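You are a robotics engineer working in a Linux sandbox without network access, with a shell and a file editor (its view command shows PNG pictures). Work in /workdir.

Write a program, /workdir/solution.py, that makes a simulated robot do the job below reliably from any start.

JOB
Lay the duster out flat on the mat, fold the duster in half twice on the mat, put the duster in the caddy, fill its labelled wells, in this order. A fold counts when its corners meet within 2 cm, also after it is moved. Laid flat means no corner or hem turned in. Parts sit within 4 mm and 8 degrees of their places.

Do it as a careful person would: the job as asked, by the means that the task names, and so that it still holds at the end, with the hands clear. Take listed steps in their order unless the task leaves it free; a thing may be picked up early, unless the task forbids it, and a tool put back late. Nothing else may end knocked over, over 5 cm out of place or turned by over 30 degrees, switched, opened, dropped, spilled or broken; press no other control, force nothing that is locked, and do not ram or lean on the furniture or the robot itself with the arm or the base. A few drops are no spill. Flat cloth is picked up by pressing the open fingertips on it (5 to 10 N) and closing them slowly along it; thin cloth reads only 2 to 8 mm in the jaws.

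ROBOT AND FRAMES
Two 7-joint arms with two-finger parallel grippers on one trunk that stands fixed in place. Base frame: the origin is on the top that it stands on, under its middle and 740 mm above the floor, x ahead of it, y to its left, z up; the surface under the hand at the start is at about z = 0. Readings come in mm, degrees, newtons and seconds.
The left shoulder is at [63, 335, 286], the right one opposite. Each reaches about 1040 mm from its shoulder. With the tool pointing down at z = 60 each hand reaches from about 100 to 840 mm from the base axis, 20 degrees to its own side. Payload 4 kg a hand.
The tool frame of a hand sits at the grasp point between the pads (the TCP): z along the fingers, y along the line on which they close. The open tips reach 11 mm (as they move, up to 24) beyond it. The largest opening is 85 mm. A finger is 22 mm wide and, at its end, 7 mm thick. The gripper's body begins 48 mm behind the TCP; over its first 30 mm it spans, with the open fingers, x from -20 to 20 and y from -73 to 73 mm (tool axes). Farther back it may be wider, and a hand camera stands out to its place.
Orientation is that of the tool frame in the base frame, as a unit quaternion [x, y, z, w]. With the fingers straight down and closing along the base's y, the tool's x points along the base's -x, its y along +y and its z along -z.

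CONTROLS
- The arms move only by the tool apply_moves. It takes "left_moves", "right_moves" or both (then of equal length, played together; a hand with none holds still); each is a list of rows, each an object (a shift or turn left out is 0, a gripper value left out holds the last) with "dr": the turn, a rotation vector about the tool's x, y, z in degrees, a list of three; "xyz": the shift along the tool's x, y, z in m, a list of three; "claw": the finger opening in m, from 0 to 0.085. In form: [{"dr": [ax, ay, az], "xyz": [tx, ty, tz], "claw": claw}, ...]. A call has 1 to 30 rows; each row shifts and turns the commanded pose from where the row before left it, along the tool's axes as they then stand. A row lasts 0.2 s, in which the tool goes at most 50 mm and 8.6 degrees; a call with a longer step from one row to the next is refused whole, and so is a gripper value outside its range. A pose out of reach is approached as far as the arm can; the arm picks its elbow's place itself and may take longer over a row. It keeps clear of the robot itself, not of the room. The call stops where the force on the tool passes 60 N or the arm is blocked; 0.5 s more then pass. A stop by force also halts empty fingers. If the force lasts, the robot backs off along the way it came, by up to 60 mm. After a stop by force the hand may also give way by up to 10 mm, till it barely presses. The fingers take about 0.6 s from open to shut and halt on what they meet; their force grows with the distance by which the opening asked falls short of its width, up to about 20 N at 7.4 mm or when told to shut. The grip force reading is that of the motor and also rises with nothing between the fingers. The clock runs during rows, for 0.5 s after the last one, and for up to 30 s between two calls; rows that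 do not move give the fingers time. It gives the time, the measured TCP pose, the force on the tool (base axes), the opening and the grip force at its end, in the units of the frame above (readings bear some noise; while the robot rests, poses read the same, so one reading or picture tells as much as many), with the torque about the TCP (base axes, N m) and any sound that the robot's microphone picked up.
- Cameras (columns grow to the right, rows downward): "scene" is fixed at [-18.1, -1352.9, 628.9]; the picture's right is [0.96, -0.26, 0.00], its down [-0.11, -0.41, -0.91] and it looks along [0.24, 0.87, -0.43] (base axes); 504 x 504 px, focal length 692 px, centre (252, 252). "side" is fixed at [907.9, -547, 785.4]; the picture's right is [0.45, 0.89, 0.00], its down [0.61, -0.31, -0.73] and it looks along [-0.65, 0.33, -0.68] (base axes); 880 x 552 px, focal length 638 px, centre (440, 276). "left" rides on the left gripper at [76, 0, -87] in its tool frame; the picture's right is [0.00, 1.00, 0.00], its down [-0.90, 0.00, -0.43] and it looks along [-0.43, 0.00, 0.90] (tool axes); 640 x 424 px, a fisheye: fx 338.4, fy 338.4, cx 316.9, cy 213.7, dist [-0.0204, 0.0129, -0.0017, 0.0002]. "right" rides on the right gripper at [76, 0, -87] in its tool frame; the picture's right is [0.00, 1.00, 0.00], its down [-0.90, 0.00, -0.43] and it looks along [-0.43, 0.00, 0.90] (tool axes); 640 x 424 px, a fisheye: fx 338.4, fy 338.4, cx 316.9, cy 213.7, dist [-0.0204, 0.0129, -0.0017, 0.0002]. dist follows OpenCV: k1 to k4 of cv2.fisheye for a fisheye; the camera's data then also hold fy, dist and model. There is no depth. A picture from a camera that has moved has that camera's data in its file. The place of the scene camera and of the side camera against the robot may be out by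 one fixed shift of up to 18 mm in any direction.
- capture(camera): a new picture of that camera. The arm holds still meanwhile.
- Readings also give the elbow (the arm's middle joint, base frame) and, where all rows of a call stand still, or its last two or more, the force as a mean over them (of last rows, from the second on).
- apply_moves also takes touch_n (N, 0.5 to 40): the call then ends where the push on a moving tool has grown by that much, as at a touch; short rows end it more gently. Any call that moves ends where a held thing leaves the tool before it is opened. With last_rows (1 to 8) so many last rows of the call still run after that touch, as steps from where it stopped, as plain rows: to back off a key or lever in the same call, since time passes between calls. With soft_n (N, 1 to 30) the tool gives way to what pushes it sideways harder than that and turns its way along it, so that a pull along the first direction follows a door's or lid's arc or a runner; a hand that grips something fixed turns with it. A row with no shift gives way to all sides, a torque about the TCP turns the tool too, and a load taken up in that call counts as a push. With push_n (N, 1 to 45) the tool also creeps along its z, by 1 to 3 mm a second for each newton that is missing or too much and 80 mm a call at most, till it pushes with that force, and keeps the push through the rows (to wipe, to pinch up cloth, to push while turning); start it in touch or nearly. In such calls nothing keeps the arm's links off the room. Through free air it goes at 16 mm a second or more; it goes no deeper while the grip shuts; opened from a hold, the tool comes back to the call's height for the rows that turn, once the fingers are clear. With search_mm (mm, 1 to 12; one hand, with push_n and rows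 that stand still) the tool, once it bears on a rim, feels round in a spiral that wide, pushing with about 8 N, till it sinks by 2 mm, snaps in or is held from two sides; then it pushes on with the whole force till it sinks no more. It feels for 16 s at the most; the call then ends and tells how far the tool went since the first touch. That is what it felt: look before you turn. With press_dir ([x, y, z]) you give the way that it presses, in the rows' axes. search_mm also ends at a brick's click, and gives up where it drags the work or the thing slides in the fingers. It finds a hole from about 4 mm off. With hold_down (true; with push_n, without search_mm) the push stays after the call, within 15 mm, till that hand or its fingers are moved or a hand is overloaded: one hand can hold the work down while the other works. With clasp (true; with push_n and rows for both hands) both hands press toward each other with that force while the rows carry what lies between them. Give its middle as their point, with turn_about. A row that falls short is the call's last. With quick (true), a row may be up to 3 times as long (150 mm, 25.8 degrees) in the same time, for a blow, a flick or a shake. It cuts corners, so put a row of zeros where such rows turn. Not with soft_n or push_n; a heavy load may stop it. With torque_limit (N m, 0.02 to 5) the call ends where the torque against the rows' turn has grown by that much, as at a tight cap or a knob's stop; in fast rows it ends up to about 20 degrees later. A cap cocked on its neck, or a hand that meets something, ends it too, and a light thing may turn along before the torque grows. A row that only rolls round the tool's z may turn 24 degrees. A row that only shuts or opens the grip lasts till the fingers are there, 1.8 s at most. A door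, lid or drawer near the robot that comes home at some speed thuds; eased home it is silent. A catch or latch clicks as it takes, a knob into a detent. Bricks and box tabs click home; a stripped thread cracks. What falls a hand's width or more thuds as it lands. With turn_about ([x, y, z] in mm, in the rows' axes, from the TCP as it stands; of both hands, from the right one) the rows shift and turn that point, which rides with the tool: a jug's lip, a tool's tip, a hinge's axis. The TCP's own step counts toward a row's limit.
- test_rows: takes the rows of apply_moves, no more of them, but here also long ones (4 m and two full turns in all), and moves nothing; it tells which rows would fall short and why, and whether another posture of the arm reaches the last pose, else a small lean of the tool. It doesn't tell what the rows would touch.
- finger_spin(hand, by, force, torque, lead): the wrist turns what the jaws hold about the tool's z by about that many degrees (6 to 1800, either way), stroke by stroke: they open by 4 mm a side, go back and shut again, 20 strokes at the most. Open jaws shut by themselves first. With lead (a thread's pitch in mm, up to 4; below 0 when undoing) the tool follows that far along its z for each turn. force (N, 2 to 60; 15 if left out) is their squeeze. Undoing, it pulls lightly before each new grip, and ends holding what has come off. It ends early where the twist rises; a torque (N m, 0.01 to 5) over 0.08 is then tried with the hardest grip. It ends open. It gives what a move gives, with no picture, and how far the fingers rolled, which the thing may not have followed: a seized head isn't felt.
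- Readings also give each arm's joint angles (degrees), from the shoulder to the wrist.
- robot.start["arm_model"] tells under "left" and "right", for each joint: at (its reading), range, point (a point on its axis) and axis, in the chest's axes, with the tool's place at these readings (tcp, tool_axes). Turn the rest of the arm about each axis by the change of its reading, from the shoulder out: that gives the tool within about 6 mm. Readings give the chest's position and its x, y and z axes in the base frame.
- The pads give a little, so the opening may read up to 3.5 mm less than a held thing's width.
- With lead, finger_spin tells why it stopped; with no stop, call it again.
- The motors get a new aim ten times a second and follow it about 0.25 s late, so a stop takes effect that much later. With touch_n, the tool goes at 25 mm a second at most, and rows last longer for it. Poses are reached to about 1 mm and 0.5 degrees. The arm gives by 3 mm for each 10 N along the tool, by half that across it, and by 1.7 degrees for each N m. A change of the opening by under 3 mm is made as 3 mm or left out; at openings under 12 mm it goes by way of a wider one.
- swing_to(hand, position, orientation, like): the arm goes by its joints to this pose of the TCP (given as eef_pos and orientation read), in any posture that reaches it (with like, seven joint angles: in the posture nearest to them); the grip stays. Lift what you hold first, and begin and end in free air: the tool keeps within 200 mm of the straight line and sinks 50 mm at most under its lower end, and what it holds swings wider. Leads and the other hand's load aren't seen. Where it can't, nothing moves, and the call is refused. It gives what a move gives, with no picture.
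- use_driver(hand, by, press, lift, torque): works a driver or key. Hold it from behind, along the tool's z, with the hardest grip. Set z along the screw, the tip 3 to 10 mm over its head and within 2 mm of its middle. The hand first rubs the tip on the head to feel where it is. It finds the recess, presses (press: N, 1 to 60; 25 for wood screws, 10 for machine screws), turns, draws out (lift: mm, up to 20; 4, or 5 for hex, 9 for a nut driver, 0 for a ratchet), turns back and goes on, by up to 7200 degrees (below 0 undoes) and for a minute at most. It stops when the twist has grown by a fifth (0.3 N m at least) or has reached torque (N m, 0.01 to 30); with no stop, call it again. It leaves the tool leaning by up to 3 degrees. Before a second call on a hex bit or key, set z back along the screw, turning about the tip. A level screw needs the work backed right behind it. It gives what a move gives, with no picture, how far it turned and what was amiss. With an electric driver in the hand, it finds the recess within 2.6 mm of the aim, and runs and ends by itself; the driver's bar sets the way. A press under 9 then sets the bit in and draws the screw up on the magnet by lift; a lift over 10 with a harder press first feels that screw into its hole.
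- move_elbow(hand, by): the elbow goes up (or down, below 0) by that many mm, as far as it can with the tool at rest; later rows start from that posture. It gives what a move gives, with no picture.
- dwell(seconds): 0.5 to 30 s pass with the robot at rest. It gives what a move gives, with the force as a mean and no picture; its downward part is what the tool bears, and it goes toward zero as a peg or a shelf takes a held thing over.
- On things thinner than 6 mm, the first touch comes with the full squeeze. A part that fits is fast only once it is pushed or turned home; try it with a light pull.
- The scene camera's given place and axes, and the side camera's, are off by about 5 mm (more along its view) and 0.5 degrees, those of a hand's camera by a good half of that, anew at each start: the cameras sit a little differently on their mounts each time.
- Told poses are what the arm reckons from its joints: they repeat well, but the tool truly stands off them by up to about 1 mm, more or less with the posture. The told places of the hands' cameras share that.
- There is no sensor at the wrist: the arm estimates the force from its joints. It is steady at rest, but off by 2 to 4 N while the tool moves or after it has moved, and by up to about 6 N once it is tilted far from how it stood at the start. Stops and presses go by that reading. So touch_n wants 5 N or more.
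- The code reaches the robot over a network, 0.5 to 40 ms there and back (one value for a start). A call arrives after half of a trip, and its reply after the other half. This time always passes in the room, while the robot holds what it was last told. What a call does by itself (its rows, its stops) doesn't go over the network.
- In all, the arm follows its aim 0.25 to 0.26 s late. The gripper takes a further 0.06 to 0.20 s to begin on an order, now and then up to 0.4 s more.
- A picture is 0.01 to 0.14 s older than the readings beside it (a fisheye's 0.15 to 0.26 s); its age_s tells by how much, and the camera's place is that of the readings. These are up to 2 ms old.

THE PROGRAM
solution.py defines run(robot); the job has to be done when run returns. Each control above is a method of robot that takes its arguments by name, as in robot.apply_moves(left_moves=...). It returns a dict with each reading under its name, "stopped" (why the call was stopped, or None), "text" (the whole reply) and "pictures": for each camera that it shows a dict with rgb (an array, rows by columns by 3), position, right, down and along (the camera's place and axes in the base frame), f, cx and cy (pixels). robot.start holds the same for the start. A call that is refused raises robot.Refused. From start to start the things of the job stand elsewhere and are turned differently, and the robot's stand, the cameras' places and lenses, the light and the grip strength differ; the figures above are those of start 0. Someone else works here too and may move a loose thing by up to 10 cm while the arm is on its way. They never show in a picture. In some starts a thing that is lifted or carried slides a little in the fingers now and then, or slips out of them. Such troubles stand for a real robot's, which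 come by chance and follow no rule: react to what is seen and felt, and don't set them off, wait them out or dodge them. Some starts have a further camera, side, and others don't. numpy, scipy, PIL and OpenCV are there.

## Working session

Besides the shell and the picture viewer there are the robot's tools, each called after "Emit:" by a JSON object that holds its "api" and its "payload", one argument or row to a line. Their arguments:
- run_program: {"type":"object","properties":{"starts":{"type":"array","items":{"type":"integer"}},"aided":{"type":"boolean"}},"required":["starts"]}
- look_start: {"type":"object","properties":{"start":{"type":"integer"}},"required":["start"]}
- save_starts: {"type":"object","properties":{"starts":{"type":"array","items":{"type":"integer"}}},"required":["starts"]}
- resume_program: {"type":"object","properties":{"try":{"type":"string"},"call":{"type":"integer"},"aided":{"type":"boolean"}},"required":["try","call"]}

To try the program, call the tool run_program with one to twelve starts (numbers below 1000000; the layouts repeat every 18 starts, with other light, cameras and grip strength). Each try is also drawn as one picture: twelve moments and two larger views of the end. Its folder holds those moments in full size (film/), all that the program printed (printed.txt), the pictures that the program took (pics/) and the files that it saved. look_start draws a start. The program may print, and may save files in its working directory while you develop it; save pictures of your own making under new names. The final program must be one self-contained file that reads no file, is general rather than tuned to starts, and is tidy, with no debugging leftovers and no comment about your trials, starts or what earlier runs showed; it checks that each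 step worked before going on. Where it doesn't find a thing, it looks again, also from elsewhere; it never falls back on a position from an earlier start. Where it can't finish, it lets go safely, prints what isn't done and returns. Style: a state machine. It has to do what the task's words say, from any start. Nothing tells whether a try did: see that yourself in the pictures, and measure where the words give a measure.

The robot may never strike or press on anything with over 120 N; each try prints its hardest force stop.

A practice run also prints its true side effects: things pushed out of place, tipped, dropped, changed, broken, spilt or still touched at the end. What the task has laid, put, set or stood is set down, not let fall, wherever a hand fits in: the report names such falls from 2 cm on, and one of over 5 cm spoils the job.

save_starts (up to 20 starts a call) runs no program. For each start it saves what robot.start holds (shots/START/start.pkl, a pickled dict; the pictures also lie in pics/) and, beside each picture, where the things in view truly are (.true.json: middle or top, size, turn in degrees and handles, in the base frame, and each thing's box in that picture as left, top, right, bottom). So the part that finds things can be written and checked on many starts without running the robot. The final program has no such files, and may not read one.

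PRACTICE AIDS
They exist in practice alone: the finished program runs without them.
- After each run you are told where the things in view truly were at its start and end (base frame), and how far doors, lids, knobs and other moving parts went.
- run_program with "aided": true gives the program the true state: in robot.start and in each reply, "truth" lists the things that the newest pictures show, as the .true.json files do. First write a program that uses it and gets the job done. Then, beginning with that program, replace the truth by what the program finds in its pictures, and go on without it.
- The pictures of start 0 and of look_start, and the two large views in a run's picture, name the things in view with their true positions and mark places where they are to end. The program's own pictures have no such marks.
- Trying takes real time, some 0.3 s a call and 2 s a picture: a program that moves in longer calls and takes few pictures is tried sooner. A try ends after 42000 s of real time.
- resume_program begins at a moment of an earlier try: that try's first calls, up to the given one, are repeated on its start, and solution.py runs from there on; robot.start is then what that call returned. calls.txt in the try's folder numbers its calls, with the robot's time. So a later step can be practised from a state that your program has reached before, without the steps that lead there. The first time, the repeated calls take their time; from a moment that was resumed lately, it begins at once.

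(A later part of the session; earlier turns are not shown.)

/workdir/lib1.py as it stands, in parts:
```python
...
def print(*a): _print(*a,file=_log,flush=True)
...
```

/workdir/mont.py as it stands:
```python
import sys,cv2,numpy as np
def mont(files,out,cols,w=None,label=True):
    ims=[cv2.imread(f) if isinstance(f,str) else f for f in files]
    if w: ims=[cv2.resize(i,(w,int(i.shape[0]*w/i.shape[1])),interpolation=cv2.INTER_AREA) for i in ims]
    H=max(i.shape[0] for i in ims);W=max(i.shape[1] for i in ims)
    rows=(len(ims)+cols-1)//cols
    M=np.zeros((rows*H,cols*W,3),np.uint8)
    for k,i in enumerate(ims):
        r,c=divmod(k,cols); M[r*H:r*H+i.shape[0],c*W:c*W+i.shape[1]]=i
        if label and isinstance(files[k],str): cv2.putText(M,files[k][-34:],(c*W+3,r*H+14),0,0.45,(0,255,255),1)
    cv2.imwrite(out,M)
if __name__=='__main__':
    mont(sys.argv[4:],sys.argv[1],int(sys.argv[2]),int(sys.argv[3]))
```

Emit:
{"api": "run_program", "payload": {
  "starts": [191,192,193,194,195,196,197,198,199,200,201,202]
}}

```text
start 191: the program ran to its end; ended at 360 s after 207 calls; force stops 0; side effects: none; picture: runs/208_start191/film.png
truly, at the start (base frame, mm): duster middle [464.0, -454.0, 17.0], its own corners [[320.0, -486.0, 12.0], [483.0, -606.0, 5.0], [583.0, -480.0, 5.0], [428.0, -313.0, 5.0]], 35% lying open; mat top [110.0, -103.0, 2.0], turned 45.0 degrees; caddy top [461.0, -454.0, 4.0], turned 52.0 degrees; caddy middle [485.0, -423.0, 13.0], turned -38.0 degrees; tool oil dropper middle [174.0, -433.0, 54.0], turned -163.0 degrees; polish tin middle [370.0, -238.0, 23.0], turned 126.0 degrees; grease stick middle [277.0, -375.0, 40.0], turned 76.0 degrees; round brush middle [311.0, -289.0, 53.0], turned -53.0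 degrees; deep twenty-four socket middle [584.0, -682.0, 33.0], turned -57.0 degrees; spark plug socket middle [641.0, -624.0, 32.0], turned -66.0 degrees; short thirty-two socket middle [524.0, -744.0, 19.0], turned 151.0 degrees; tall socket extension middle [638.0, -740.0, 63.0], turned -75.0 degrees; drive adaptor middle [705.0, -565.0, 20.0], turned -58.0 degrees
truly, at the end (base frame, mm): duster middle [466.0, -444.0, 9.0], its own corners [[452.0, -320.0, 7.0], [453.0, -318.0, 8.0], [453.0, -325.0, 11.0], [450.0, -331.0, 5.0]], 27% lying open; mat top [110.0, -103.0, 2.0], turned 45.0 degrees; caddy top [461.0, -454.0, 4.0], turned 52.0 degrees; caddy middle [485.0, -423.0, 13.0], turned -38.0 degrees; tool oil dropper middle [491.0, -275.0, 58.0], turned 153.0 degrees; polish tin middle [542.0, -314.0, 27.0], turned 102.0 degrees; grease stick middle [590.0, -351.0, 44.0], turned 53.0 degrees; round brush middle [629.0, -384.0, 57.0], turned -71.0 degrees; spark plug socket middle [641.0, -624.0, 32.0], turned -66.0 degrees; deep twenty-four socket middle [584.0, -682.0, 33.0], turned -57.0 degrees; drive adaptor middle [705.0, -565.0, 20.0], turned -58.0 degrees; short thirty-two socket middle [524.0, -744.0, 19.0], turned 151.0 degrees; tall socket extension middle [638.0, -740.0, 63.0], turned -75.0 degrees; deep twenty-seven socket middle [698.0, -679.0, 33.0], turned -60.0 degrees; short twenty-four socket middle [756.0, -619.0, 19.0], turned 175.0 degrees; deep eighteen socket middle [576.0, -797.0, 33.0], turned 165.0 degrees
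The job is done.

start 192: the program ran to its end; ended at 393 s after 223 calls; force stops 0; side effects: none; picture: runs/208_start192/film.png
truly, at the start (base frame, mm): duster middle [470.0, -455.0, 17.0], its own corners [[325.0, -478.0, 12.0], [479.0, -608.0, 5.0], [587.0, -488.0, 5.0], [443.0, -312.0, 5.0]], 35% lying open; mat top [110.0, -103.0, 2.0], turned 45.0 degrees; caddy top [468.0, -454.0, 4.0], turned 49.0 degrees; caddy middle [493.0, -425.0, 13.0], turned -41.0 degrees; tool oil dropper middle [431.0, -216.0, 54.0], turned -153.0 degrees; polish tin middle [358.0, -268.0, 23.0], turned -32.0 degrees; grease stick middle [248.0, -443.0, 40.0], turned -13.0 degrees; round brush middle [284.0, -373.0, 53.0], turned -13.0 degrees; deep twenty-four socket middle [584.0, -682.0, 33.0], turned -57.0 degrees; short thirty-two socket middle [524.0, -744.0, 19.0], turned 151.0 degrees; spark plug socket middle [641.0, -624.0, 32.0], turned -66.0 degrees; tall socket extension middle [638.0, -740.0, 63.0], turned -75.0 degrees; deep eighteen socket middle [576.0, -797.0, 33.0], turned 165.0 degrees
truly, at the end (base frame, mm): duster middle [471.0, -449.0, 9.0], its own corners [[470.0, -323.0, 6.0], [475.0, -325.0, 8.0], [469.0, -331.0, 10.0], [468.0, -330.0, 5.0]], 26% lying open; mat top [110.0, -103.0, 2.0], turned 45.0 degrees; caddy top [470.0, -451.0, 4.0], turned 48.0 degrees; caddy middle [496.0, -422.0, 13.0], turned -42.0 degrees; tool oil dropper middle [512.0, -276.0, 58.0], turned -166.0 degrees; polish tin middle [559.0, -318.0, 27.0], turned -51.0 degrees; grease stick middle [606.0, -358.0, 44.0], turned -76.0 degrees; round brush middle [643.0, -393.0, 57.0], turned -39.0 degrees; spark plug socket middle [641.0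, -624.0, 32.0], turned -66.0 degrees; deep twenty-four socket middle [584.0, -682.0, 33.0], turned -57.0 degrees; drive adaptor middle [705.0, -565.0, 20.0], turned -58.0 degrees; short thirty-two socket middle [524.0, -744.0, 19.0], turned 151.0 degrees; tall socket extension middle [638.0, -740.0, 63.0], turned -75.0 degrees; deep twenty-seven socket middle [698.0, -679.0, 33.0], turned -60.0 degrees; short twenty-four socket middle [756.0, -619.0, 19.0], turned 175.0 degrees; deep eighteen socket middle [576.0, -797.0, 33.0], turned 165.0 degrees
park: the polish is not in the hand
The job is done.

start 193: the program ran to its end; ended at 373 s after 207 calls; force stops 0; side effects: none; picture: runs/208_start193/film.png
truly, at the start (base frame, mm): duster middle [440.0, -480.0, 17.0], its own corners [[293.0, -486.0, 12.0], [431.0, -633.0, 5.0], [552.0, -527.0, 5.0], [430.0, -335.0, 5.0]], 35% lying open; mat top [110.0, -103.0, 2.0], turned 45.0 degrees; caddy top [438.0, -479.0, 4.0], turned 42.0 degrees; caddy middle [467.0, -453.0, 13.0], turned -48.0 degrees; tool oil dropper middle [213.0, -437.0, 54.0], turned 8.0 degrees; polish tin middle [357.0, -204.0, 24.0], turned -16.0 degrees; grease stick middle [252.0, -367.0, 40.0], turned -11.0 degrees; round brush middle [354.0, -317.0, 53.0], turned -47.0 degrees; deep twenty-four socket middle [584.0, -682.0, 33.0], turned -57.0 degrees; spark plug socket middle [641.0, -624.0, 32.0], turned -66.0 degrees; short thirty-two socket middle [524.0, -744.0, 19.0], turned 151.0 degrees; drive adaptor middle [705.0, -565.0, 20.0], turned -58.0 degrees; tall socket extension middle [638.0, -740.0, 63.0], turned -75.0 degrees
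truly, at the end (base frame, mm): duster middle [440.0, -471.0, 9.0], its own corners [[443.0, -346.0, 7.0], [442.0, -347.0, 8.0], [436.0, -352.0, 14.0], [445.0, -356.0, 5.0]], 26% lying open; mat top [110.0, -103.0, 2.0], turned 45.0 degrees; caddy top [439.0, -478.0, 4.0], turned 42.0 degrees; caddy middle [468.0, -452.0, 13.0], turned -48.0 degrees; tool oil dropper middle [502.0, -308.0, 58.0], turned 1.0 degrees; polish tin middle [544.0, -355.0, 27.0], turned -39.0 degrees; grease stick middle [584.0, -400.0, 44.0], turned 77.0 degrees; round brush middle [618.0, -439.0, 57.0], turned -73.0 degrees; spark plug socket middle [641.0, -624.0, 32.0], turned -66.0 degrees; deep twenty-four socket middle [584.0, -682.0, 33.0], turned -57.0 degrees; drive adaptor middle [705.0, -565.0, 20.0], turned -58.0 degrees; short thirty-two socket middle [524.0, -744.0, 19.0], turned 151.0 degrees; tall socket extension middle [638.0, -740.0, 63.0], turned -75.0 degrees; deep twenty-seven socket middle [698.0, -679.0, 33.0], turned -60.0 degrees; deep eighteen socket middle [576.0, -797.0, 33.0], turned 165.0 degrees; short twenty-four socket middle [756.0, -619.0, 19.0], turned 175.0 degrees
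The job is done.

start 194: the program ran to its end; ended at 361 s after 202 calls; force stops 0; side effects: none; picture: runs/208_start194/film.png
truly, at the start (base frame, mm): duster middle [434.0, -515.0, 17.0], its own corners [[290.0, -540.0, 12.0], [447.0, -667.0, 5.0], [553.0, -546.0, 5.0], [405.0, -372.0, 5.0]], 35% lying open; mat top [110.0, -103.0, 2.0], turned 45.0 degrees; caddy top [432.0, -514.0, 4.0], turned 50.0 degrees; caddy middle [457.0, -484.0, 13.0], turned -40.0 degrees; tool oil dropper middle [188.0, -400.0, 54.0], turned 135.0 degrees; polish tin middle [336.0, -277.0, 23.0], turned -133.0 degrees; grease stick middle [244.0, -361.0, 40.0], turned 47.0 degrees; round brush middle [297.0, -336.0, 53.0], turned -26.0 degrees; deep twenty-four socket middle [584.0, -682.0, 33.0], turned -57.0 degrees; short thirty-two socket middle [524.0, -744.0, 19.0], turned 151.0 degrees; spark plug socket middle [641.0, -624.0, 32.0], turned -66.0 degrees; tall socket extension middle [638.0, -740.0, 63.0], turned -75.0 degrees; deep eighteen socket middle [576.0, -797.0, 33.0], turned 165.0 degrees; deep twenty-seven socket middle [698.0, -679.0, 33.0], turned -60.0 degrees; drive adaptor middle [705.0, -565.0, 20.0], turned -58.0 degrees; short twenty-four socket middle [756.0, -619.0, 19.0], turned 175.0 degrees
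truly, at the end (base frame, mm): duster middle [438.0, -510.0, 9.0], its own corners [[437.0, -383.0, 5.0], [437.0, -386.0, 8.0], [436.0, -394.0, 11.0], [434.0, -391.0, 5.0]], 27% lying open; mat top [110.0, -103.0, 2.0], turned 45.0 degrees; caddy top [435.0, -512.0, 4.0], turned 49.0 degrees; caddy middle [461.0, -483.0, 13.0], turned -41.0 degrees; tool oil dropper middle [475.0, -336.0, 58.0], turned 74.0 degrees; polish tin middle [523.0, -378.0, 27.0], turned -143.0 degrees; grease stick middle [569.0, -419.0, 44.0], turned 143.0 degrees; round brush middle [607.0, -452.0, 57.0], turned -41.0 degrees; deep twenty-four socket middle [584.0, -682.0, 33.0], turned -57.0 degrees; spark plug socket middle [641.0, -624.0, 32.0], turned -66.0 degrees; short thirty-two socket middle [524.0, -744.0, 19.0], turned 151.0 degrees; drive adaptor middle [705.0, -565.0, 20.0], turned -58.0 degrees; tall socket extension middle [638.0, -740.0, 63.0], turned -75.0 degrees; deep twenty-seven socket middle [698.0, -679.0, 33.0], turned -60.0 degrees; deep eighteen socket middle [576.0, -797.0, 33.0], turned 165.0 degrees; short twenty-four socket middle [756.0, -619.0, 19.0], turned 175.0 degrees
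The job is done.

start 195: the program ran to its end; ended at 451 s after 244 calls; force stops 0; side effects: none; picture: runs/208_start195/film.png
truly, at the start (base frame, mm): duster middle [387.0, -528.0, 17.0], its own corners [[241.0, -531.0, 12.0], [377.0, -680.0, 5.0], [499.0, -575.0, 5.0], [379.0, -382.0, 5.0]], 34% lying open; mat top [110.0, -103.0, 2.0], turned 45.0 degrees; caddy top [385.0, -526.0, 4.0], turned 41.0 degrees; caddy middle [414.0, -501.0, 13.0], turned -49.0 degrees; tool oil dropper middle [220.0, -458.0, 54.0], turned -64.0 degrees; polish tin middle [426.0, -239.0, 23.0], turned 106.0 degrees; grease stick middle [262.0, -380.0, 40.0], turned -72.0 degrees; round brush middle [301.0, -332.0, 53.0], turned -40.0 degrees; deep twenty-four socket middle [584.0, -682.0, 33.0], turned -57.0 degrees; spark plug socket middle [641.0, -624.0, 32.0], turned -66.0 degrees; short thirty-two socket middle [524.0, -744.0, 19.0], turned 151.0 degrees; tall socket extension middle [638.0, -740.0, 63.0], turned -75.0 degrees; drive adaptor middle [705.0, -565.0, 20.0], turned -58.0 degrees; deep eighteen socket middle [576.0, -797.0, 33.0], turned 165.0 degrees; deep twenty-seven socket middle [698.0, -679.0, 33.0], turned -60.0 degrees
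truly, at the end (base frame, mm): duster middle [397.0, -529.0, 9.0], its own corners [[416.0, -406.0, 7.0], [418.0, -406.0, 8.0], [414.0, -411.0, 11.0], [418.0, -418.0, 5.0]], 27% lying open; mat top [110.0, -103.0, 2.0], turned 45.0 degrees; caddy top [385.0, -526.0, 4.0], turned 41.0 degrees; caddy middle [415.0, -501.0, 13.0], turned -49.0 degrees; tool oil dropper middle [449.0, -356.0, 58.0], turned -87.0 degrees; polish tin middle [490.0, -405.0, 27.0], turned 87.0 degrees; grease stick middle [530.0, -450.0, 44.0], turned -104.0 degrees; round brush middle [563.0, -488.0, 57.0], turned -81.0 degrees; deep twenty-four socket middle [584.0, -682.0, 33.0], turned -57.0 degrees; short thirty-two socket middle [524.0, -744.0, 19.0], turned 151.0 degrees; spark plug socket middle [641.0, -624.0, 32.0], turned -66.0 degrees; tall socket extension middle [638.0, -740.0, 63.0], turned -75.0 degrees; deep eighteen socket middle [576.0, -797.0, 33.0], turned 165.0 degrees; drive adaptor middle [705.0, -565.0, 20.0], turned -58.0 degrees; deep twenty-seven socket middle [698.0, -679.0, 33.0], turned -60.0 degrees; short twenty-four socket middle [756.0, -619.0, 19.0], turned 175.0 degrees
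park: the polish is not in the hand
The job is done.

start 196: the program ran to its end; ended at 396 s after 225 calls; force stops 0; side effects: none; picture: runs/208_start196/film.png
truly, at the start (base frame, mm): duster middle [471.0, -451.0, 17.0], its own corners [[329.0, -489.0, 12.0], [496.0, -602.0, 5.0], [591.0, -472.0, 5.0], [430.0, -312.0, 5.0]], 35% lying open; mat top [110.0, -103.0, 2.0], turned 45.0 degrees; caddy top [469.0, -450.0, 4.0], turned 55.0 degrees; caddy middle [491.0, -419.0, 13.0], turned -35.0 degrees; tool oil dropper middle [200.0, -504.0, 54.0], turned -159.0 degrees; polish tin middle [381.0, -212.0, 23.0], turned 88.0 degrees; grease stick middle [316.0, -273.0, 40.0], turned 41.0 degrees; round brush middle [230.0, -375.0, 53.0], turned -62.0 degrees; deep twenty-four socket middle [584.0, -682.0, 33.0], turned -57.0 degrees; short thirty-two socket middle [524.0, -744.0, 19.0], turned 151.0 degrees; spark plug socket middle [641.0, -624.0, 32.0], turned -66.0 degrees; tall socket extension middle [638.0, -740.0, 63.0], turned -75.0 degrees; deep eighteen socket middle [576.0, -797.0, 33.0], turned 165.0 degrees; deep twenty-seven socket middle [698.0, -679.0, 33.0], turned -60.0 degrees; drive adaptor middle [705.0, -565.0, 20.0], turned -58.0 degrees; short twenty-four socket middle [756.0, -619.0, 19.0], turned 175.0 degrees
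truly, at the end (base frame, mm): duster middle [471.0, -449.0, 9.0], its own corners [[457.0, -321.0, 6.0], [458.0, -327.0, 8.0], [454.0, -333.0, 11.0], [454.0, -331.0, 5.0]], 26% lying open; mat top [110.0, -103.0, 2.0], turned 45.0 degrees; caddy top [468.0, -450.0, 4.0], turned 54.0 degrees; caddy middle [491.0, -418.0, 13.0], turned -36.0 degrees; tool oil dropper middle [491.0, -270.0, 58.0], turned 174.0 degrees; polish tin middle [542.0, -307.0, 27.0], turned 74.0 degrees; grease stick middle [591.0, -344.0, 44.0], turned 26.0 degrees; round brush middle [632.0, -373.0, 57.0], turned -98.0 degrees; spark plug socket middle [641.0, -624.0, 32.0], turned -66.0 degrees; deep twenty-four socket middle [584.0, -682.0, 33.0], turned -57.0 degrees; drive adaptor middle [705.0, -565.0, 20.0], turned -58.0 degrees; short thirty-two socket middle [524.0, -744.0, 19.0], turned 151.0 degrees; tall socket extension middle [638.0, -740.0, 63.0], turned -75.0 degrees; deep twenty-seven socket middle [698.0, -679.0, 33.0], turned -60.0 degrees; short twenty-four socket middle [756.0, -619.0, 19.0], turned 175.0 degrees; deep eighteen socket middle [576.0, -797.0, 33.0], turned 165.0 degrees
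The job is done.

start 197: the program ran to its end; ended at 377 s after 210 calls; force stops 0; side effects: none; picture: runs/208_start197/film.png
truly, at the start (base frame, mm): duster middle [392.0, -500.0, 17.0], its own corners [[250.0, -464.0, 12.0], [342.0, -644.0, 5.0], [488.0, -576.0, 5.0], [424.0, -358.0, 5.0]], 35% lying open; mat top [110.0, -103.0, 2.0], turned 45.0 degrees; caddy top [391.0, -498.0, 4.0], turned 26.0 degrees; caddy middle [426.0, -481.0, 13.0], turned -64.0 degrees; tool oil dropper middle [174.0, -446.0, 54.0], turned -126.0 degrees; polish tin middle [429.0, -174.0, 23.0], turned 28.0 degrees; grease stick middle [225.0, -372.0, 40.0], turned 145.0 degrees; round brush middle [353.0, -272.0, 53.0], turned -18.0 degrees; deep twenty-four socket middle [584.0, -682.0, 33.0], turned -57.0 degrees; short thirty-two socket middle [524.0, -744.0, 19.0], turned 151.0 degrees; spark plug socket middle [641.0, -624.0, 32.0], turned -66.0 degrees; tall socket extension middle [638.0, -740.0, 63.0], turned -75.0 degrees; deep eighteen socket middle [576.0, -797.0, 33.0], turned 165.0 degrees; drive adaptor middle [705.0, -565.0, 20.0], turned -58.0 degrees; deep twenty-seven socket middle [698.0, -679.0, 33.0], turned -60.0 degrees; short twenty-four socket middle [756.0, -619.0, 19.0], turned 175.0 degrees
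truly, at the end (base frame, mm): duster middle [392.0, -491.0, 9.0], its own corners [[427.0, -369.0, 7.0], [424.0, -370.0, 8.0], [416.0, -374.0, 11.0], [426.0, -380.0, 5.0]], 27% lying open; mat top [110.0, -103.0, 2.0], turned 45.0 degrees; caddy top [392.0, -499.0, 4.0], turned 26.0 degrees; caddy middle [427.0, -482.0, 13.0], turned -64.0 degrees; tool oil dropper middle [496.0, -351.0, 58.0], turned -178.0 degrees; polish tin middle [526.0, -408.0, 27.0], turned 8.0 degrees; grease stick middle [551.0, -463.0, 44.0], turned -112.0 degrees; round brush middle [575.0, -509.0, 57.0], turned -45.0 degrees; deep twenty-four socket middle [584.0, -682.0, 33.0], turned -57.0 degrees; spark plug socket middle [641.0, -624.0, 32.0], turned -66.0 degrees; short thirty-two socket middle [524.0, -744.0, 19.0], turned 151.0 degrees; tall socket extension middle [638.0, -740.0, 63.0], turned -75.0 degrees; drive adaptor middle [705.0, -565.0, 20.0], turned -58.0 degrees; deep eighteen socket middle [576.0, -797.0, 33.0], turned 165.0 degrees; deep twenty-seven socket middle [698.0, -679.0, 33.0], turned -60.0 degrees; short twenty-four socket middle [756.0, -619.0, 19.0], turned 175.0 degrees
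The job is done.

start 198: the program ran to its end; ended at 440 s after 241 calls; force stops 0; side effects: none; picture: runs/208_start198/film.png
truly, at the start (base frame, mm): duster middle [408.0, -481.0, 17.0], its own corners [[262.0, -501.0, 12.0], [414.0, -634.0, 5.0], [525.0, -516.0, 5.0], [384.0, -338.0, 5.0]], 34% lying open; mat top [110.0, -103.0, 2.0], turned 45.0 degrees; caddy top [405.0, -480.0, 4.0], turned 48.0 degrees; caddy middle [432.0, -451.0, 13.0], turned -42.0 degrees; tool oil dropper middle [211.0, -404.0, 54.0], turned 60.0 degrees; polish tin middle [324.0, -250.0, 24.0], turned -98.0 degrees; grease stick middle [433.0, -179.0, 40.0], turned -55.0 degrees; round brush middle [310.0, -349.0, 53.0], turned -49.0 degrees; deep twenty-four socket middle [584.0, -682.0, 33.0], turned -57.0 degrees; spark plug socket middle [641.0, -624.0, 32.0], turned -66.0 degrees; short thirty-two socket middle [524.0, -744.0, 19.0], turned 151.0 degrees; drive adaptor middle [705.0, -565.0, 20.0], turned -58.0 degrees; tall socket extension middle [638.0, -740.0, 63.0], turned -75.0 degrees
truly, at the end (base frame, mm): duster middle [411.0, -476.0, 9.0], its own corners [[413.0, -348.0, 7.0], [414.0, -354.0, 9.0], [410.0, -363.0, 12.0], [410.0, -357.0, 5.0]], 26% lying open; mat top [110.0, -103.0, 2.0], turned 45.0 degrees; caddy top [406.0, -482.0, 4.0], turned 47.0 degrees; caddy middle [432.0, -453.0, 13.0], turned -43.0 degrees; tool oil dropper middle [449.0, -307.0, 58.0], turned 176.0 degrees; polish tin middle [496.0, -350.0, 27.0], turned -89.0 degrees; grease stick middle [542.0, -391.0, 44.0], turned -82.0 degrees; round brush middle [578.0, -425.0, 57.0], turned -77.0 degrees; deep twenty-four socket middle [584.0, -682.0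, 33.0], turned -57.0 degrees; spark plug socket middle [641.0, -624.0, 32.0], turned -66.0 degrees; short thirty-two socket middle [524.0, -744.0, 19.0], turned 151.0 degrees; drive adaptor middle [705.0, -565.0, 20.0], turned -58.0 degrees; tall socket extension middle [638.0, -740.0, 63.0], turned -75.0 degrees; deep twenty-seven socket middle [698.0, -679.0, 33.0], turned -60.0 degrees; deep eighteen socket middle [576.0, -797.0, 33.0], turned 165.0 degrees; short twenty-four socket middle [756.0, -619.0, 19.0], turned 175.0 degrees
fold_once: the duster does not rise evenly
The job is done.

start 199: the program ran to its end; ended at 532 s after 280 calls; force stops 0; side effects: none; picture: runs/208_start199/film.png
truly, at the start (base frame, mm): duster middle [382.0, -490.0, 17.0], its own corners [[236.0, -497.0, 12.0], [374.0, -643.0, 5.0], [495.0, -536.0, 5.0], [372.0, -345.0, 5.0]], 35% lying open; mat top [110.0, -103.0, 2.0], turned 45.0 degrees; caddy top [380.0, -489.0, 4.0], turned 42.0 degrees; caddy middle [409.0, -463.0, 13.0], turned -48.0 degrees; tool oil dropper middle [330.0, -268.0, 54.0], turned 175.0 degrees; polish tin middle [479.0, -222.0, 23.0], turned -167.0 degrees; grease stick middle [225.0, -404.0, 40.0], turned 19.0 degrees; round brush middle [272.0, -333.0, 53.0], turned -34.0 degrees; deep twenty-four socket middle [584.0, -682.0, 33.0], turned -57.0 degrees; spark plug socket middle [641.0, -624.0, 32.0], turned -66.0 degrees; short thirty-two socket middle [524.0, -744.0, 19.0], turned 151.0 degrees; tall socket extension middle [638.0, -740.0, 63.0], turned -75.0 degrees; drive adaptor middle [705.0, -565.0, 20.0], turned -58.0 degrees; deep eighteen socket middle [576.0, -797.0, 33.0], turned 165.0 degrees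; deep twenty-seven socket middle [698.0, -679.0, 33.0], turned -60.0 degrees; short twenty-four socket middle [756.0, -619.0, 19.0], turned 175.0 degrees
truly, at the end (base frame, mm): duster middle [382.0, -484.0, 9.0], its own corners [[393.0, -356.0, 6.0], [394.0, -362.0, 8.0], [388.0, -370.0, 15.0], [392.0, -364.0, 5.0]], 26% lying open; mat top [110.0, -103.0, 2.0], turned 45.0 degrees; caddy top [379.0, -488.0, 4.0], turned 42.0 degrees; caddy middle [408.0, -462.0, 13.0], turned -48.0 degrees; tool oil dropper middle [439.0, -317.0, 58.0], turned 150.0 degrees; polish tin middle [481.0, -364.0, 27.0], turned 168.0 degrees; grease stick middle [522.0, -409.0, 44.0], turned 132.0 degrees; round brush middle [556.0, -448.0, 57.0], turned -64.0 degrees; deep twenty-four socket middle [584.0, -682.0, 33.0], turned -57.0 degrees; spark plug socket middle [641.0, -624.0, 32.0], turned -66.0 degrees; short thirty-two socket middle [524.0, -744.0, 19.0], turned 151.0 degrees; tall socket extension middle [638.0, -740.0, 63.0], turned -75.0 degrees; drive adaptor middle [705.0, -565.0, 20.0], turned -58.0 degrees; deep eighteen socket middle [576.0, -797.0, 33.0], turned 165.0 degrees; deep twenty-seven socket middle [698.0, -679.0, 33.0], turned -60.0 degrees; short twenty-four socket middle [756.0, -619.0, 19.0], turned 175.0 degrees
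fold_once: the duster does not rise evenly
fill: the polish is not in the hand
The job is done.

start 200: the program ran to its end; ended at 382 s after 209 calls; force stops 0; side effects: none; picture: runs/208_start200/film.png
truly, at the start (base frame, mm): duster middle [370.0, -532.0, 17.0], its own corners [[224.0, -544.0, 12.0], [368.0, -685.0, 5.0], [484.0, -574.0, 5.0], [354.0, -388.0, 5.0]], 35% lying open; mat top [110.0, -103.0, 2.0], turned 45.0 degrees; caddy top [368.0, -531.0, 4.0], turned 44.0 degrees; caddy middle [395.0, -504.0, 13.0], turned -46.0 degrees; tool oil dropper middle [241.0, -413.0, 54.0], turned 10.0 degrees; polish tin middle [388.0, -253.0, 23.0], turned 132.0 degrees; grease stick middle [215.0, -357.0, 40.0], turned 127.0 degrees; round brush middle [288.0, -325.0, 53.0], turned -67.0 degrees; deep twenty-four socket middle [584.0, -682.0, 33.0], turned -57.0 degrees; spark plug socket middle [641.0, -624.0, 32.0], turned -66.0 degrees; short thirty-two socket middle [524.0, -744.0, 19.0], turned 151.0 degrees; tall socket extension middle [638.0, -740.0, 63.0], turned -75.0 degrees; drive adaptor middle [705.0, -565.0, 20.0], turned -58.0 degrees; deep twenty-seven socket middle [698.0, -679.0, 33.0], turned -60.0 degrees; deep eighteen socket middle [576.0, -797.0, 33.0], turned 165.0 degrees; short twenty-four socket middle [756.0, -619.0, 19.0], turned 175.0 degrees
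truly, at the end (base frame, mm): duster middle [376.0, -527.0, 9.0], its own corners [[389.0, -401.0, 7.0], [394.0, -404.0, 7.0], [389.0, -411.0, 11.0], [383.0, -409.0, 5.0]], 27% lying open; mat top [110.0, -103.0, 2.0], turned 45.0 degrees; caddy top [374.0, -527.0, 4.0], turned 43.0 degrees; caddy middle [402.0, -501.0, 13.0], turned -47.0 degrees; tool oil dropper middle [431.0, -355.0, 58.0], turned -4.0 degrees; polish tin middle [474.0, -402.0, 27.0], turned 114.0 degrees; grease stick middle [517.0, -447.0, 44.0], turned -135.0 degrees; round brush middle [551.0, -484.0, 57.0], turned -106.0 degrees; deep twenty-four socket middle [584.0, -682.0, 33.0], turned -57.0 degrees; short thirty-two socket middle [524.0, -744.0, 19.0], turned 151.0 degrees; spark plug socket middle [641.0, -624.0, 32.0], turned -66.0 degrees; tall socket extension middle [638.0, -740.0, 63.0], turned -75.0 degrees; deep eighteen socket middle [576.0, -797.0, 33.0], turned 165.0 degrees; drive adaptor middle [705.0, -565.0, 20.0], turned -58.0 degrees; deep twenty-seven socket middle [698.0, -679.0, 33.0], turned -60.0 degrees; short twenty-four socket middle [756.0, -619.0, 19.0], turned 175.0 degrees
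The job is done.

start 201: the program ran to its end; ended at 406 s after 218 calls; force stops 0; side effects: none; picture: runs/208_start201/film.png
truly, at the start (base frame, mm): duster middle [456.0, -515.0, 17.0], its own corners [[326.0, -582.0, 12.0], [513.0, -657.0, 5.0], [578.0, -510.0, 5.0], [387.0, -388.0, 5.0]], 35% lying open; mat top [110.0, -103.0, 2.0], turned 45.0 degrees; caddy top [454.0, -515.0, 4.0], turned 67.0 degrees; caddy middle [469.0, -479.0, 13.0], turned -23.0 degrees; tool oil dropper middle [194.0, -448.0, 54.0], turned -1.0 degrees; polish tin middle [360.0, -206.0, 24.0], turned 28.0 degrees; grease stick middle [229.0, -393.0, 40.0], turned -55.0 degrees; round brush middle [353.0, -293.0, 53.0], turned -21.0 degrees; deep twenty-four socket middle [584.0, -682.0, 33.0], turned -57.0 degrees; spark plug socket middle [641.0, -624.0, 32.0], turned -66.0 degrees; short thirty-two socket middle [524.0, -744.0, 19.0], turned 151.0 degrees; tall socket extension middle [638.0, -740.0, 63.0], turned -75.0 degrees; drive adaptor middle [705.0, -565.0, 20.0], turned -58.0 degrees
truly, at the end (base frame, mm): duster middle [457.0, -509.0, 9.0], its own corners [[410.0, -392.0, 7.0], [415.0, -391.0, 7.0], [414.0, -399.0, 11.0], [417.0, -401.0, 5.0]], 26% lying open; mat top [110.0, -103.0, 2.0], turned 45.0 degrees; caddy top [456.0, -516.0, 4.0], turned 66.0 degrees; caddy middle [472.0, -480.0, 13.0], turned -24.0 degrees; tool oil dropper middle [441.0, -336.0, 58.0], turned -58.0 degrees; polish tin middle [500.0, -362.0, 27.0], turned 34.0 degrees; grease stick middle [556.0, -386.0, 44.0], turned 13.0 degrees; round brush middle [602.0, -407.0, 57.0], turned -37.0 degrees; spark plug socket middle [641.0, -624.0, 32.0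], turned -66.0 degrees; deep twenty-four socket middle [584.0, -682.0, 33.0], turned -57.0 degrees; drive adaptor middle [705.0, -565.0, 20.0], turned -58.0 degrees; short thirty-two socket middle [524.0, -744.0, 19.0], turned 151.0 degrees; tall socket extension middle [638.0, -740.0, 63.0], turned -75.0 degrees; deep twenty-seven socket middle [698.0, -679.0, 33.0], turned -60.0 degrees; deep eighteen socket middle [576.0, -797.0, 33.0], turned 165.0 degrees; short twenty-four socket middle [756.0, -619.0, 19.0], turned 175.0 degrees
The job is done.

start 202: the program ran to its end; ended at 370 s after 208 calls; force stops 0; side effects: none; picture: runs/208_start202/film.png
truly, at the start (base frame, mm): duster middle [392.0, -526.0, 17.0], its own corners [[246.0, -512.0, 12.0], [364.0, -676.0, 5.0], [498.0, -587.0, 5.0], [402.0, -381.0, 5.0]], 34% lying open; mat top [110.0, -103.0, 2.0], turned 45.0 degrees; caddy top [390.0, -525.0, 4.0], turned 34.0 degrees; caddy middle [423.0, -503.0, 13.0], turned -56.0 degrees; tool oil dropper middle [174.0, -436.0, 54.0], turned -32.0 degrees; polish tin middle [396.0, -255.0, 23.0], turned 71.0 degrees; grease stick middle [266.0, -404.0, 40.0], turned 110.0 degrees; round brush middle [287.0, -322.0, 53.0], turned -50.0 degrees; deep twenty-four socket middle [584.0, -682.0, 33.0], turned -57.0 degrees; spark plug socket middle [641.0, -624.0, 32.0], turned -66.0 degrees; short thirty-two socket middle [524.0, -744.0, 19.0], turned 151.0 degrees; tall socket extension middle [638.0, -740.0, 63.0], turned -75.0 degrees; deep eighteen socket middle [576.0, -797.0, 33.0], turned 165.0 degrees; drive adaptor middle [705.0, -565.0, 20.0], turned -58.0 degrees; deep twenty-seven socket middle [698.0, -679.0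, 33.0], turned -60.0 degrees; short twenty-four socket middle [756.0, -619.0, 19.0], turned 175.0 degrees
truly, at the end (base frame, mm): duster middle [400.0, -533.0, 9.0], its own corners [[439.0, -415.0, 6.0], [431.0, -415.0, 8.0], [431.0, -417.0, 11.0], [428.0, -419.0, 5.0]], 27% lying open; mat top [110.0, -103.0, 2.0], turned 45.0 degrees; caddy top [391.0, -526.0, 4.0], turned 34.0 degrees; caddy middle [423.0, -504.0, 13.0], turned -56.0 degrees; tool oil dropper middle [474.0, -366.0, 58.0], turned -78.0 degrees; polish tin middle [511.0, -418.0, 27.0], turned 45.0 degrees; grease stick middle [545.0, -468.0, 44.0], turned 102.0 degrees; round brush middle [573.0, -511.0, 57.0], turned -67.0 degrees; deep twenty-four socket middle [584.0, -682.0, 33.0], turned -57.0 degrees; short thirty-two socket middle [524.0, -744.0, 19.0], turned 151.0 degrees; spark plug socket middle [641.0, -624.0, 32.0], turned -66.0 degrees; tall socket extension middle [638.0, -740.0, 63.0], turned -75.0 degrees; deep eighteen socket middle [576.0, -797.0, 33.0], turned 165.0 degrees; drive adaptor middle [705.0, -565.0, 20.0], turned -58.0 degrees; deep twenty-seven socket middle [698.0, -679.0, 33.0], turned -60.0 degrees; short twenty-four socket middle [756.0, -619.0, 19.0], turned 175.0 degrees
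The job is done.
```

```bash
cd /workdir && cat > c208.py <<'EOF'
import numpy as np, itertools
D={
191:([[452,-320,7],[453,-318,8],[453,-325,11],[450,-331,5]],(461,-454,52),[(491,-275),(542,-314),(590,-351),(629,-384)]),
192:([[470,-323,6],[475,-325,8],[469,-331,10],[468,-330,5]],(470,-451,48),[(512,-276),(559,-318),(606,-358),(643,-393)]),
193:([[443,-346,7],[442,-347,8],[436,-352,14],[445,-356,5]],(439,-478,42),[(502,-308),(544,-355),(584,-400),(618,-439)]),
194:([[437,-383,5],[437,-386,8],[436,-394,11],[434,-391,5]],(435,-512,49),[(475,-336),(523,-378),(569,-419),(607,-452)]),
195:([[416,-406,7],[418,-406,8],[414,-411,11],[418,-418,5]],(385,-526,41),[(449,-356),(490,-405),(530,-450),(563,-488)]),
196:([[457,-321,6],[458,-327,8],[454,-333,11],[454,-331,5]],(468,-450,54),[(491,-270),(542,-307),(591,-344),(632,-373)]),
197:([[427,-369,7],[424,-370,8],[416,-374,11],[426,-380,5]],(392,-499,26),[(496,-351),(526,-408),(551,-463),(575,-509)]),
198:([[413,-348,7],[414,-354,9],[410,-363,12],[410,-357,5]],(406,-482,47),[(449,-307),(496,-350),(542,-391),(578,-425)]),
199:([[393,-356,6],[394,-362,8],[388,-370,15],[392,-364,5]],(379,-488,42),[(439,-317),(481,-364),(522,-409),(556,-448)]),
200:([[389,-401,7],[394,-404,7],[389,-411,11],[383,-409,5]],(374,-527,43),[(431,-355),(474,-402),(517,-447),(551,-484)]),
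201:([[410,-392,7],[415,-391,7],[414,-399,11],[417,-401,5]],(456,-516,66),[(441,-336),(500,-362),(556,-386),(602,-407)]),
202:([[439,-415,6],[431,-415,8],[431,-417,11],[428,-419,5]],(391,-526,34),[(474,-366),(511,-418),(545,-468),(573,-511)]),
}
for s,(c,(x,y,a),it) in D.items():
    c=np.array(c,float)
    m=max(np.linalg.norm(p-q) for p,q in itertools.combinations(c,2))
    a=np.radians(a);R=np.array([[np.cos(a),np.sin(a)],[-np.sin(a),np.cos(a)]])
    print(s,round(m,1),[tuple((R@(np.array(p)-[x,y])).round().astype(int).tolist()) for p in it])
EOF
python c208.py; cmp solution.py runs/208_start202/solution.py && echo same file; for s in 207_start180 207_start182 207_start184 208_start192 208_start195 208_start199; do echo $s; cat runs/$s/printed.txt; grep -n -i "left the tool\|thud\|stopped" runs/$s/calls.txt | cut -c1-200 | head -4; done; grep -n -B22 -A4 "is not in the hand" solution.py | head -70
python mont.py a.png 4 400 $(for s in 191 192 193 194 195 196 197 198 199 200 201 202; do ls runs/208_start$s/pics/*_right.png | tail -1; done)
```

```text
191 13.7 [(160, 87), (160, 22), (161, -38), (159, -89)]
192 9.1 [(158, 86), (158, 23), (160, -39), (159, -90)]
193 13.3 [(161, 84), (160, 21), (160, -39), (159, -91)]
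194 12.6 [(159, 85), (159, 21), (158, -40), (158, -90)]
195 12.4 [(160, 86), (159, 22), (159, -38), (159, -88)]
196 13.3 [(159, 87), (159, 24), (158, -37), (159, -87)]
197 13.1 [(158, 87), (160, 23), (159, -37), (160, -89)]
198 16.1 [(157, 88), (158, 24), (159, -37), (159, -87)]
199 17.4 [(159, 87), (159, 24), (159, -37), (158, -89)]
200 12.2 [(159, 87), (158, 23), (159, -39), (159, -89)]
201 11.6 [(158, 87), (159, 22), (159, -38), (159, -89)]
202 11.7 [(158, 86), (160, 22), (160, -38), (159, -89)]
same file
207_start180
park: a move was stopped: stopped in row 7 (right hand): the held thing left the tool; the commanded pose is now the measured one
park: the polish is not in the hand
The job is done.
207_start182
park: the polish is not in the hand
The job is done.
207_start184
park: the polish is not in the hand
The job is done.
208_start192
park: the polish is not in the hand
The job is done.
208_start195
park: the polish is not in the hand
The job is done.
208_start199
fold_once: the duster does not rise evenly
fill: the polish is not in the hand
The job is done.
1362-                return
1363-        raise Trouble(f"the {name} cannot be reached")
1364-
1365-    def take(self, name, pose):
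1366-        """Lower the hand round an item, grip it and give the hold."""
1367-        arms, item = self.arms, ITEMS[name]
1368-        above = at(pose[0], HOVER + self.places[name][0][2]), pose[1]
1369-        arms.move(right=[(*station, item.width + 20) for station in arms.route("right", above)])
1370-        free = arms.force("right")[2]
1371-        if arms.go(right=pose, step=10, touch_n=15) or arms.force("right")[2] > free + 7:
1372-            raise Trouble(f"the hand met something at the {name}")
1373-        arms.go(right=pose)
1374-        arms.go(right=(None, None, 0), rest=1)
1375-        foot, axis = self.places[name]
1376-        place, rot = arms.pose("right")
1377-        flat = np.array([1, 0, 1])
1378-        hold = rot.inv().apply(foot - place) * flat, unit(rot.inv().apply(axis) * flat)
1379-        return self.check_hold(name, hold)[0]
1380-
1381-    def check_hold(self, name, hold):
1382-        """Look how the item sits in the fingers; give the hold, whether it is as it was, and the view."""
1383-        if abs(self.arms.gap("right") - ITEMS[name].width) > 5:
1384:            raise Trouble(f"the {name} is not in the hand")
1385-        view = self.view()
1386-        seen = find_held(view, ITEMS[name], self.arms.pose("right"), hold)
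1387-        same = np.linalg.norm(seen[0] - hold[0]) < 4 and seen[1] @ hold[1] > math.cos(math.radians(4))
1388-        return hold if same else seen, same, view
```

View /workdir/runs/208_start199/film.png

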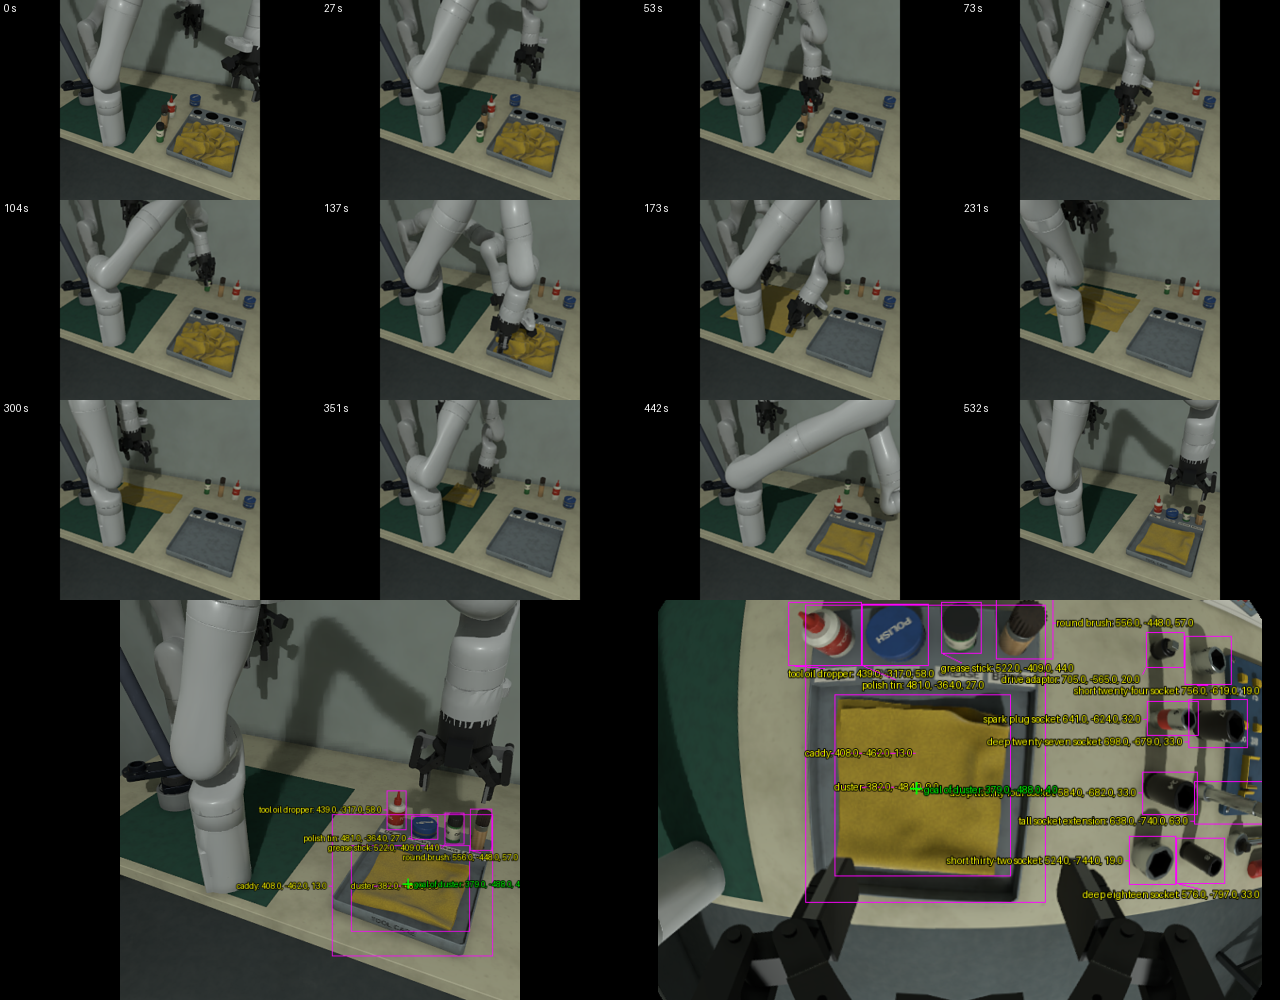

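View /workdir/a.png

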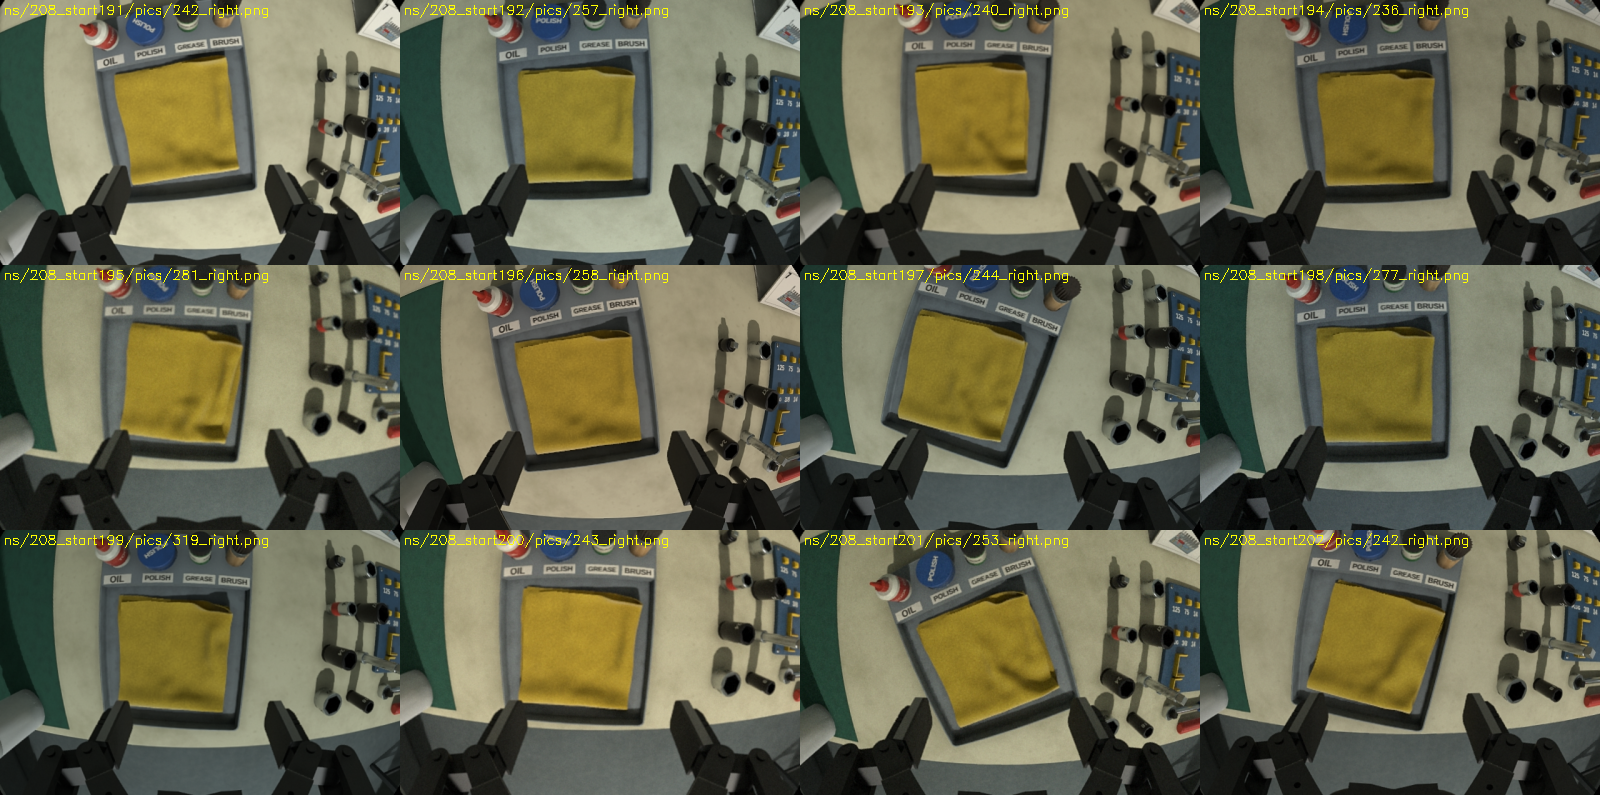

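```bash
cd /workdir && for s in 207_start182 208_start192; do echo == $s; sed -n 12,34p runs/$s/calls.txt | cut -c1-170; ls runs/$s/pics | grep png | sed -n 5,20p | tr '\n' ' '; done; sed -n 1389,1425p solution.py
```

```text
== 207_start182
12 23.2 s apply_moves
13 23.2 s capture
14 24.2 s apply_moves
15 29.2 s apply_moves
16 29.9 s apply_moves
17 31.4 s apply_moves
18 32.8 s apply_moves
19 34.3 s apply_moves
20 38.0 s apply_moves
21 38.1 s capture
22 42.6 s apply_moves
23 42.6 s capture
24 45.8 s apply_moves
25 45.8 s capture
26 52.3 s apply_moves
27 52.4 s capture
28 54.7 s apply_moves
29 54.7 s capture
30 55.7 s apply_moves
31 60.6 s apply_moves
32 61.4 s apply_moves
33 63.2 s apply_moves
34 63.2 s capture
001_right.png 003_right.png 006_right.png 008_right.png 011_right.png 013_right.png 016_right.png 026_right.png 029_right.png 031_right.png 034_right.png 036_right.png 042_right.png 045_right.png 052_right.png 059_right.png == 208_start192
12 24.1 s capture
13 30.3 s apply_moves
14 30.3 s capture
15 31.3 s apply_moves
16 35.5 s apply_moves
17 36.2 s apply_moves
18 37.5 s apply_moves
19 37.6 s capture
20 42.6 s apply_moves
21 42.6 s capture
22 44.2 s apply_moves
23 46.3 s apply_moves
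24 47.6 s apply_moves
25 48.9 s apply_moves
26 51.4 s apply_moves
27 51.4 s capture
28 52.4 s apply_moves
29 57.3 s apply_moves
30 58.0 s apply_moves
31 59.7 s apply_moves
32 61.0 s apply_moves
33 62.5 s apply_moves
34 66.2 s apply_moves
001_right.png 003_right.png 006_right.png 008_right.png 011_right.png 015_right.png 018_right.png 024_right.png 027_right.png 034_right.png 044_right.png 047_right.png 049_right.png 052_right.png 054_right.png 060_right.png 
    def carry(self, name, hold, end, above=18):
        """Carry the held item, as low as the things on the way allow, to this far above a pose."""
        arms, item = self.arms, ITEMS[name]
        start = arms.pose("right")
        base = max(start[0][2], end[0][2]) + 18
        poses = [start, without_lean(end), end] if leans_far(end) else [start, end]
        bends = [np.array([u, v, 0.0]) for u in (230, 290, 360, 450) for v in (0, 120, 220, 290)]

        def length(bend):
            return span(start[0], bend) + span(bend, end[0])

        heights = (0, 24), (0, 10), (24, 10), (60, 10), (110, 10)
        for (lift, margin), bend in itertools.product(heights, [None, *sorted(bends, key=length)[:9]]):
            way = [(at(place, base + lift), rot) for place, rot in poses]
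            if bend is not None:
                turned = arms.between("right", *way[:2])(span(start[0], bend) / length(bend))[1]
                way.insert(1, (at(bend, base + lift), turned))
            least = min(margin, *(self.room_at(pose, name, item.width, hold) - 1 for pose in (way[0], way[-1])))
            if all(self.room_at(arms.between("right", *leg)(share), name, item.width, hold) > least
                   for leg in zip(way, way[1:]) for share in np.linspace(0, 1, 14)):
                break
        if leans_far(end):
            arms.move(right=way[:-1], step=22)
            arms.tilt("right", way[-1])
            way = []
        arms.move(right=[*way, (end[0] + UP * above, end[1])], step=22, rest=1)

    def let_go(self, name):
        arms = self.arms
        arms.go(right=(None, None, ITEMS[name].width + 18), rest=1)
        arms.go(right=(at(arms.place("right"), HOVER), None), step=30)

    def stand_down(self, name, hold):
        """Stand the held item on a free place."""
        arms = self.arms
        pose = self.spot_pose(name, hold)
```

```bash
cd /workdir && L=""; for s in 207_start182 207_start184 208_start192 208_start195; do L="$L $(ls runs/$s/pics/*_right.png | sed -n 6,11p)"; done; python mont.py a.png 6 290 $L; for s in 207_start184 208_start195; do echo $s; sed -n 10,32p runs/$s/calls.txt | awk '{printf "%s:%s:%s ",$1,$2,substr($4,1,3)}'; echo; done; awk '$2>395 && $2<470 {printf "%s:%s:%s ",$1,$2,substr($4,1,3)}' runs/208_start199/calls.txt
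```

```text
207_start184
10:17.5:app 11:23.7:swi 12:23.7:cap 13:29.3:app 14:29.3:cap 15:30.8:app 16:35.8:app 17:36.5:app 18:38.0:app 19:39.3:app 20:41.0:app 21:44.7:app 22:44.8:cap 23:49.3:app 24:49.3:cap 25:52.4:app 26:52.4:cap 27:58.9:app 28:58.9:cap 29:61.6:app 30:61.6:cap 31:62.7:app 32:67.7:app 
208_start195
10:18.1:app 11:18.1:cap 12:24.4:app 13:24.5:cap 14:25.5:app 15:30.4:app 16:31.4:app 17:33.0:app 18:34.1:app 19:35.6:app 20:39.4:app 21:39.4:cap 22:44.0:app 23:44.0:cap 24:47.1:app 25:47.2:cap 26:53.8:app 27:53.8:cap 28:56.6:app 29:56.7:cap 30:57.7:app 31:62.6:app 32:63.4:app 
192:395.4:app 193:397.1:app 194:398.5:app 195:400.0:app 196:402.7:app 197:405.5:swi 198:405.5:cap 199:410.0:app 200:410.0:cap 201:413.1:app 202:413.1:cap 203:418.9:app 204:418.9:cap 205:422.6:app 206:429.4:app 207:430.1:app 208:431.4:app 209:431.4:cap 210:433.2:app 211:435.5:swi 212:437.8:swi 213:440.1:swi 214:441.8:swi 215:442.8:app 216:442.8:cap 217:444.1:app 218:444.1:cap 219:445.4:app 220:447.5:app 221:449.1:app 222:450.7:app 223:452.6:swi 224:454.7:swi 225:456.4:swi 226:458.0:swi 227:460.8:app 228:460.8:cap 229:461.7:app 230:466.7:app 231:467.4:app 232:469.2:app 233:469.2:cap 
```

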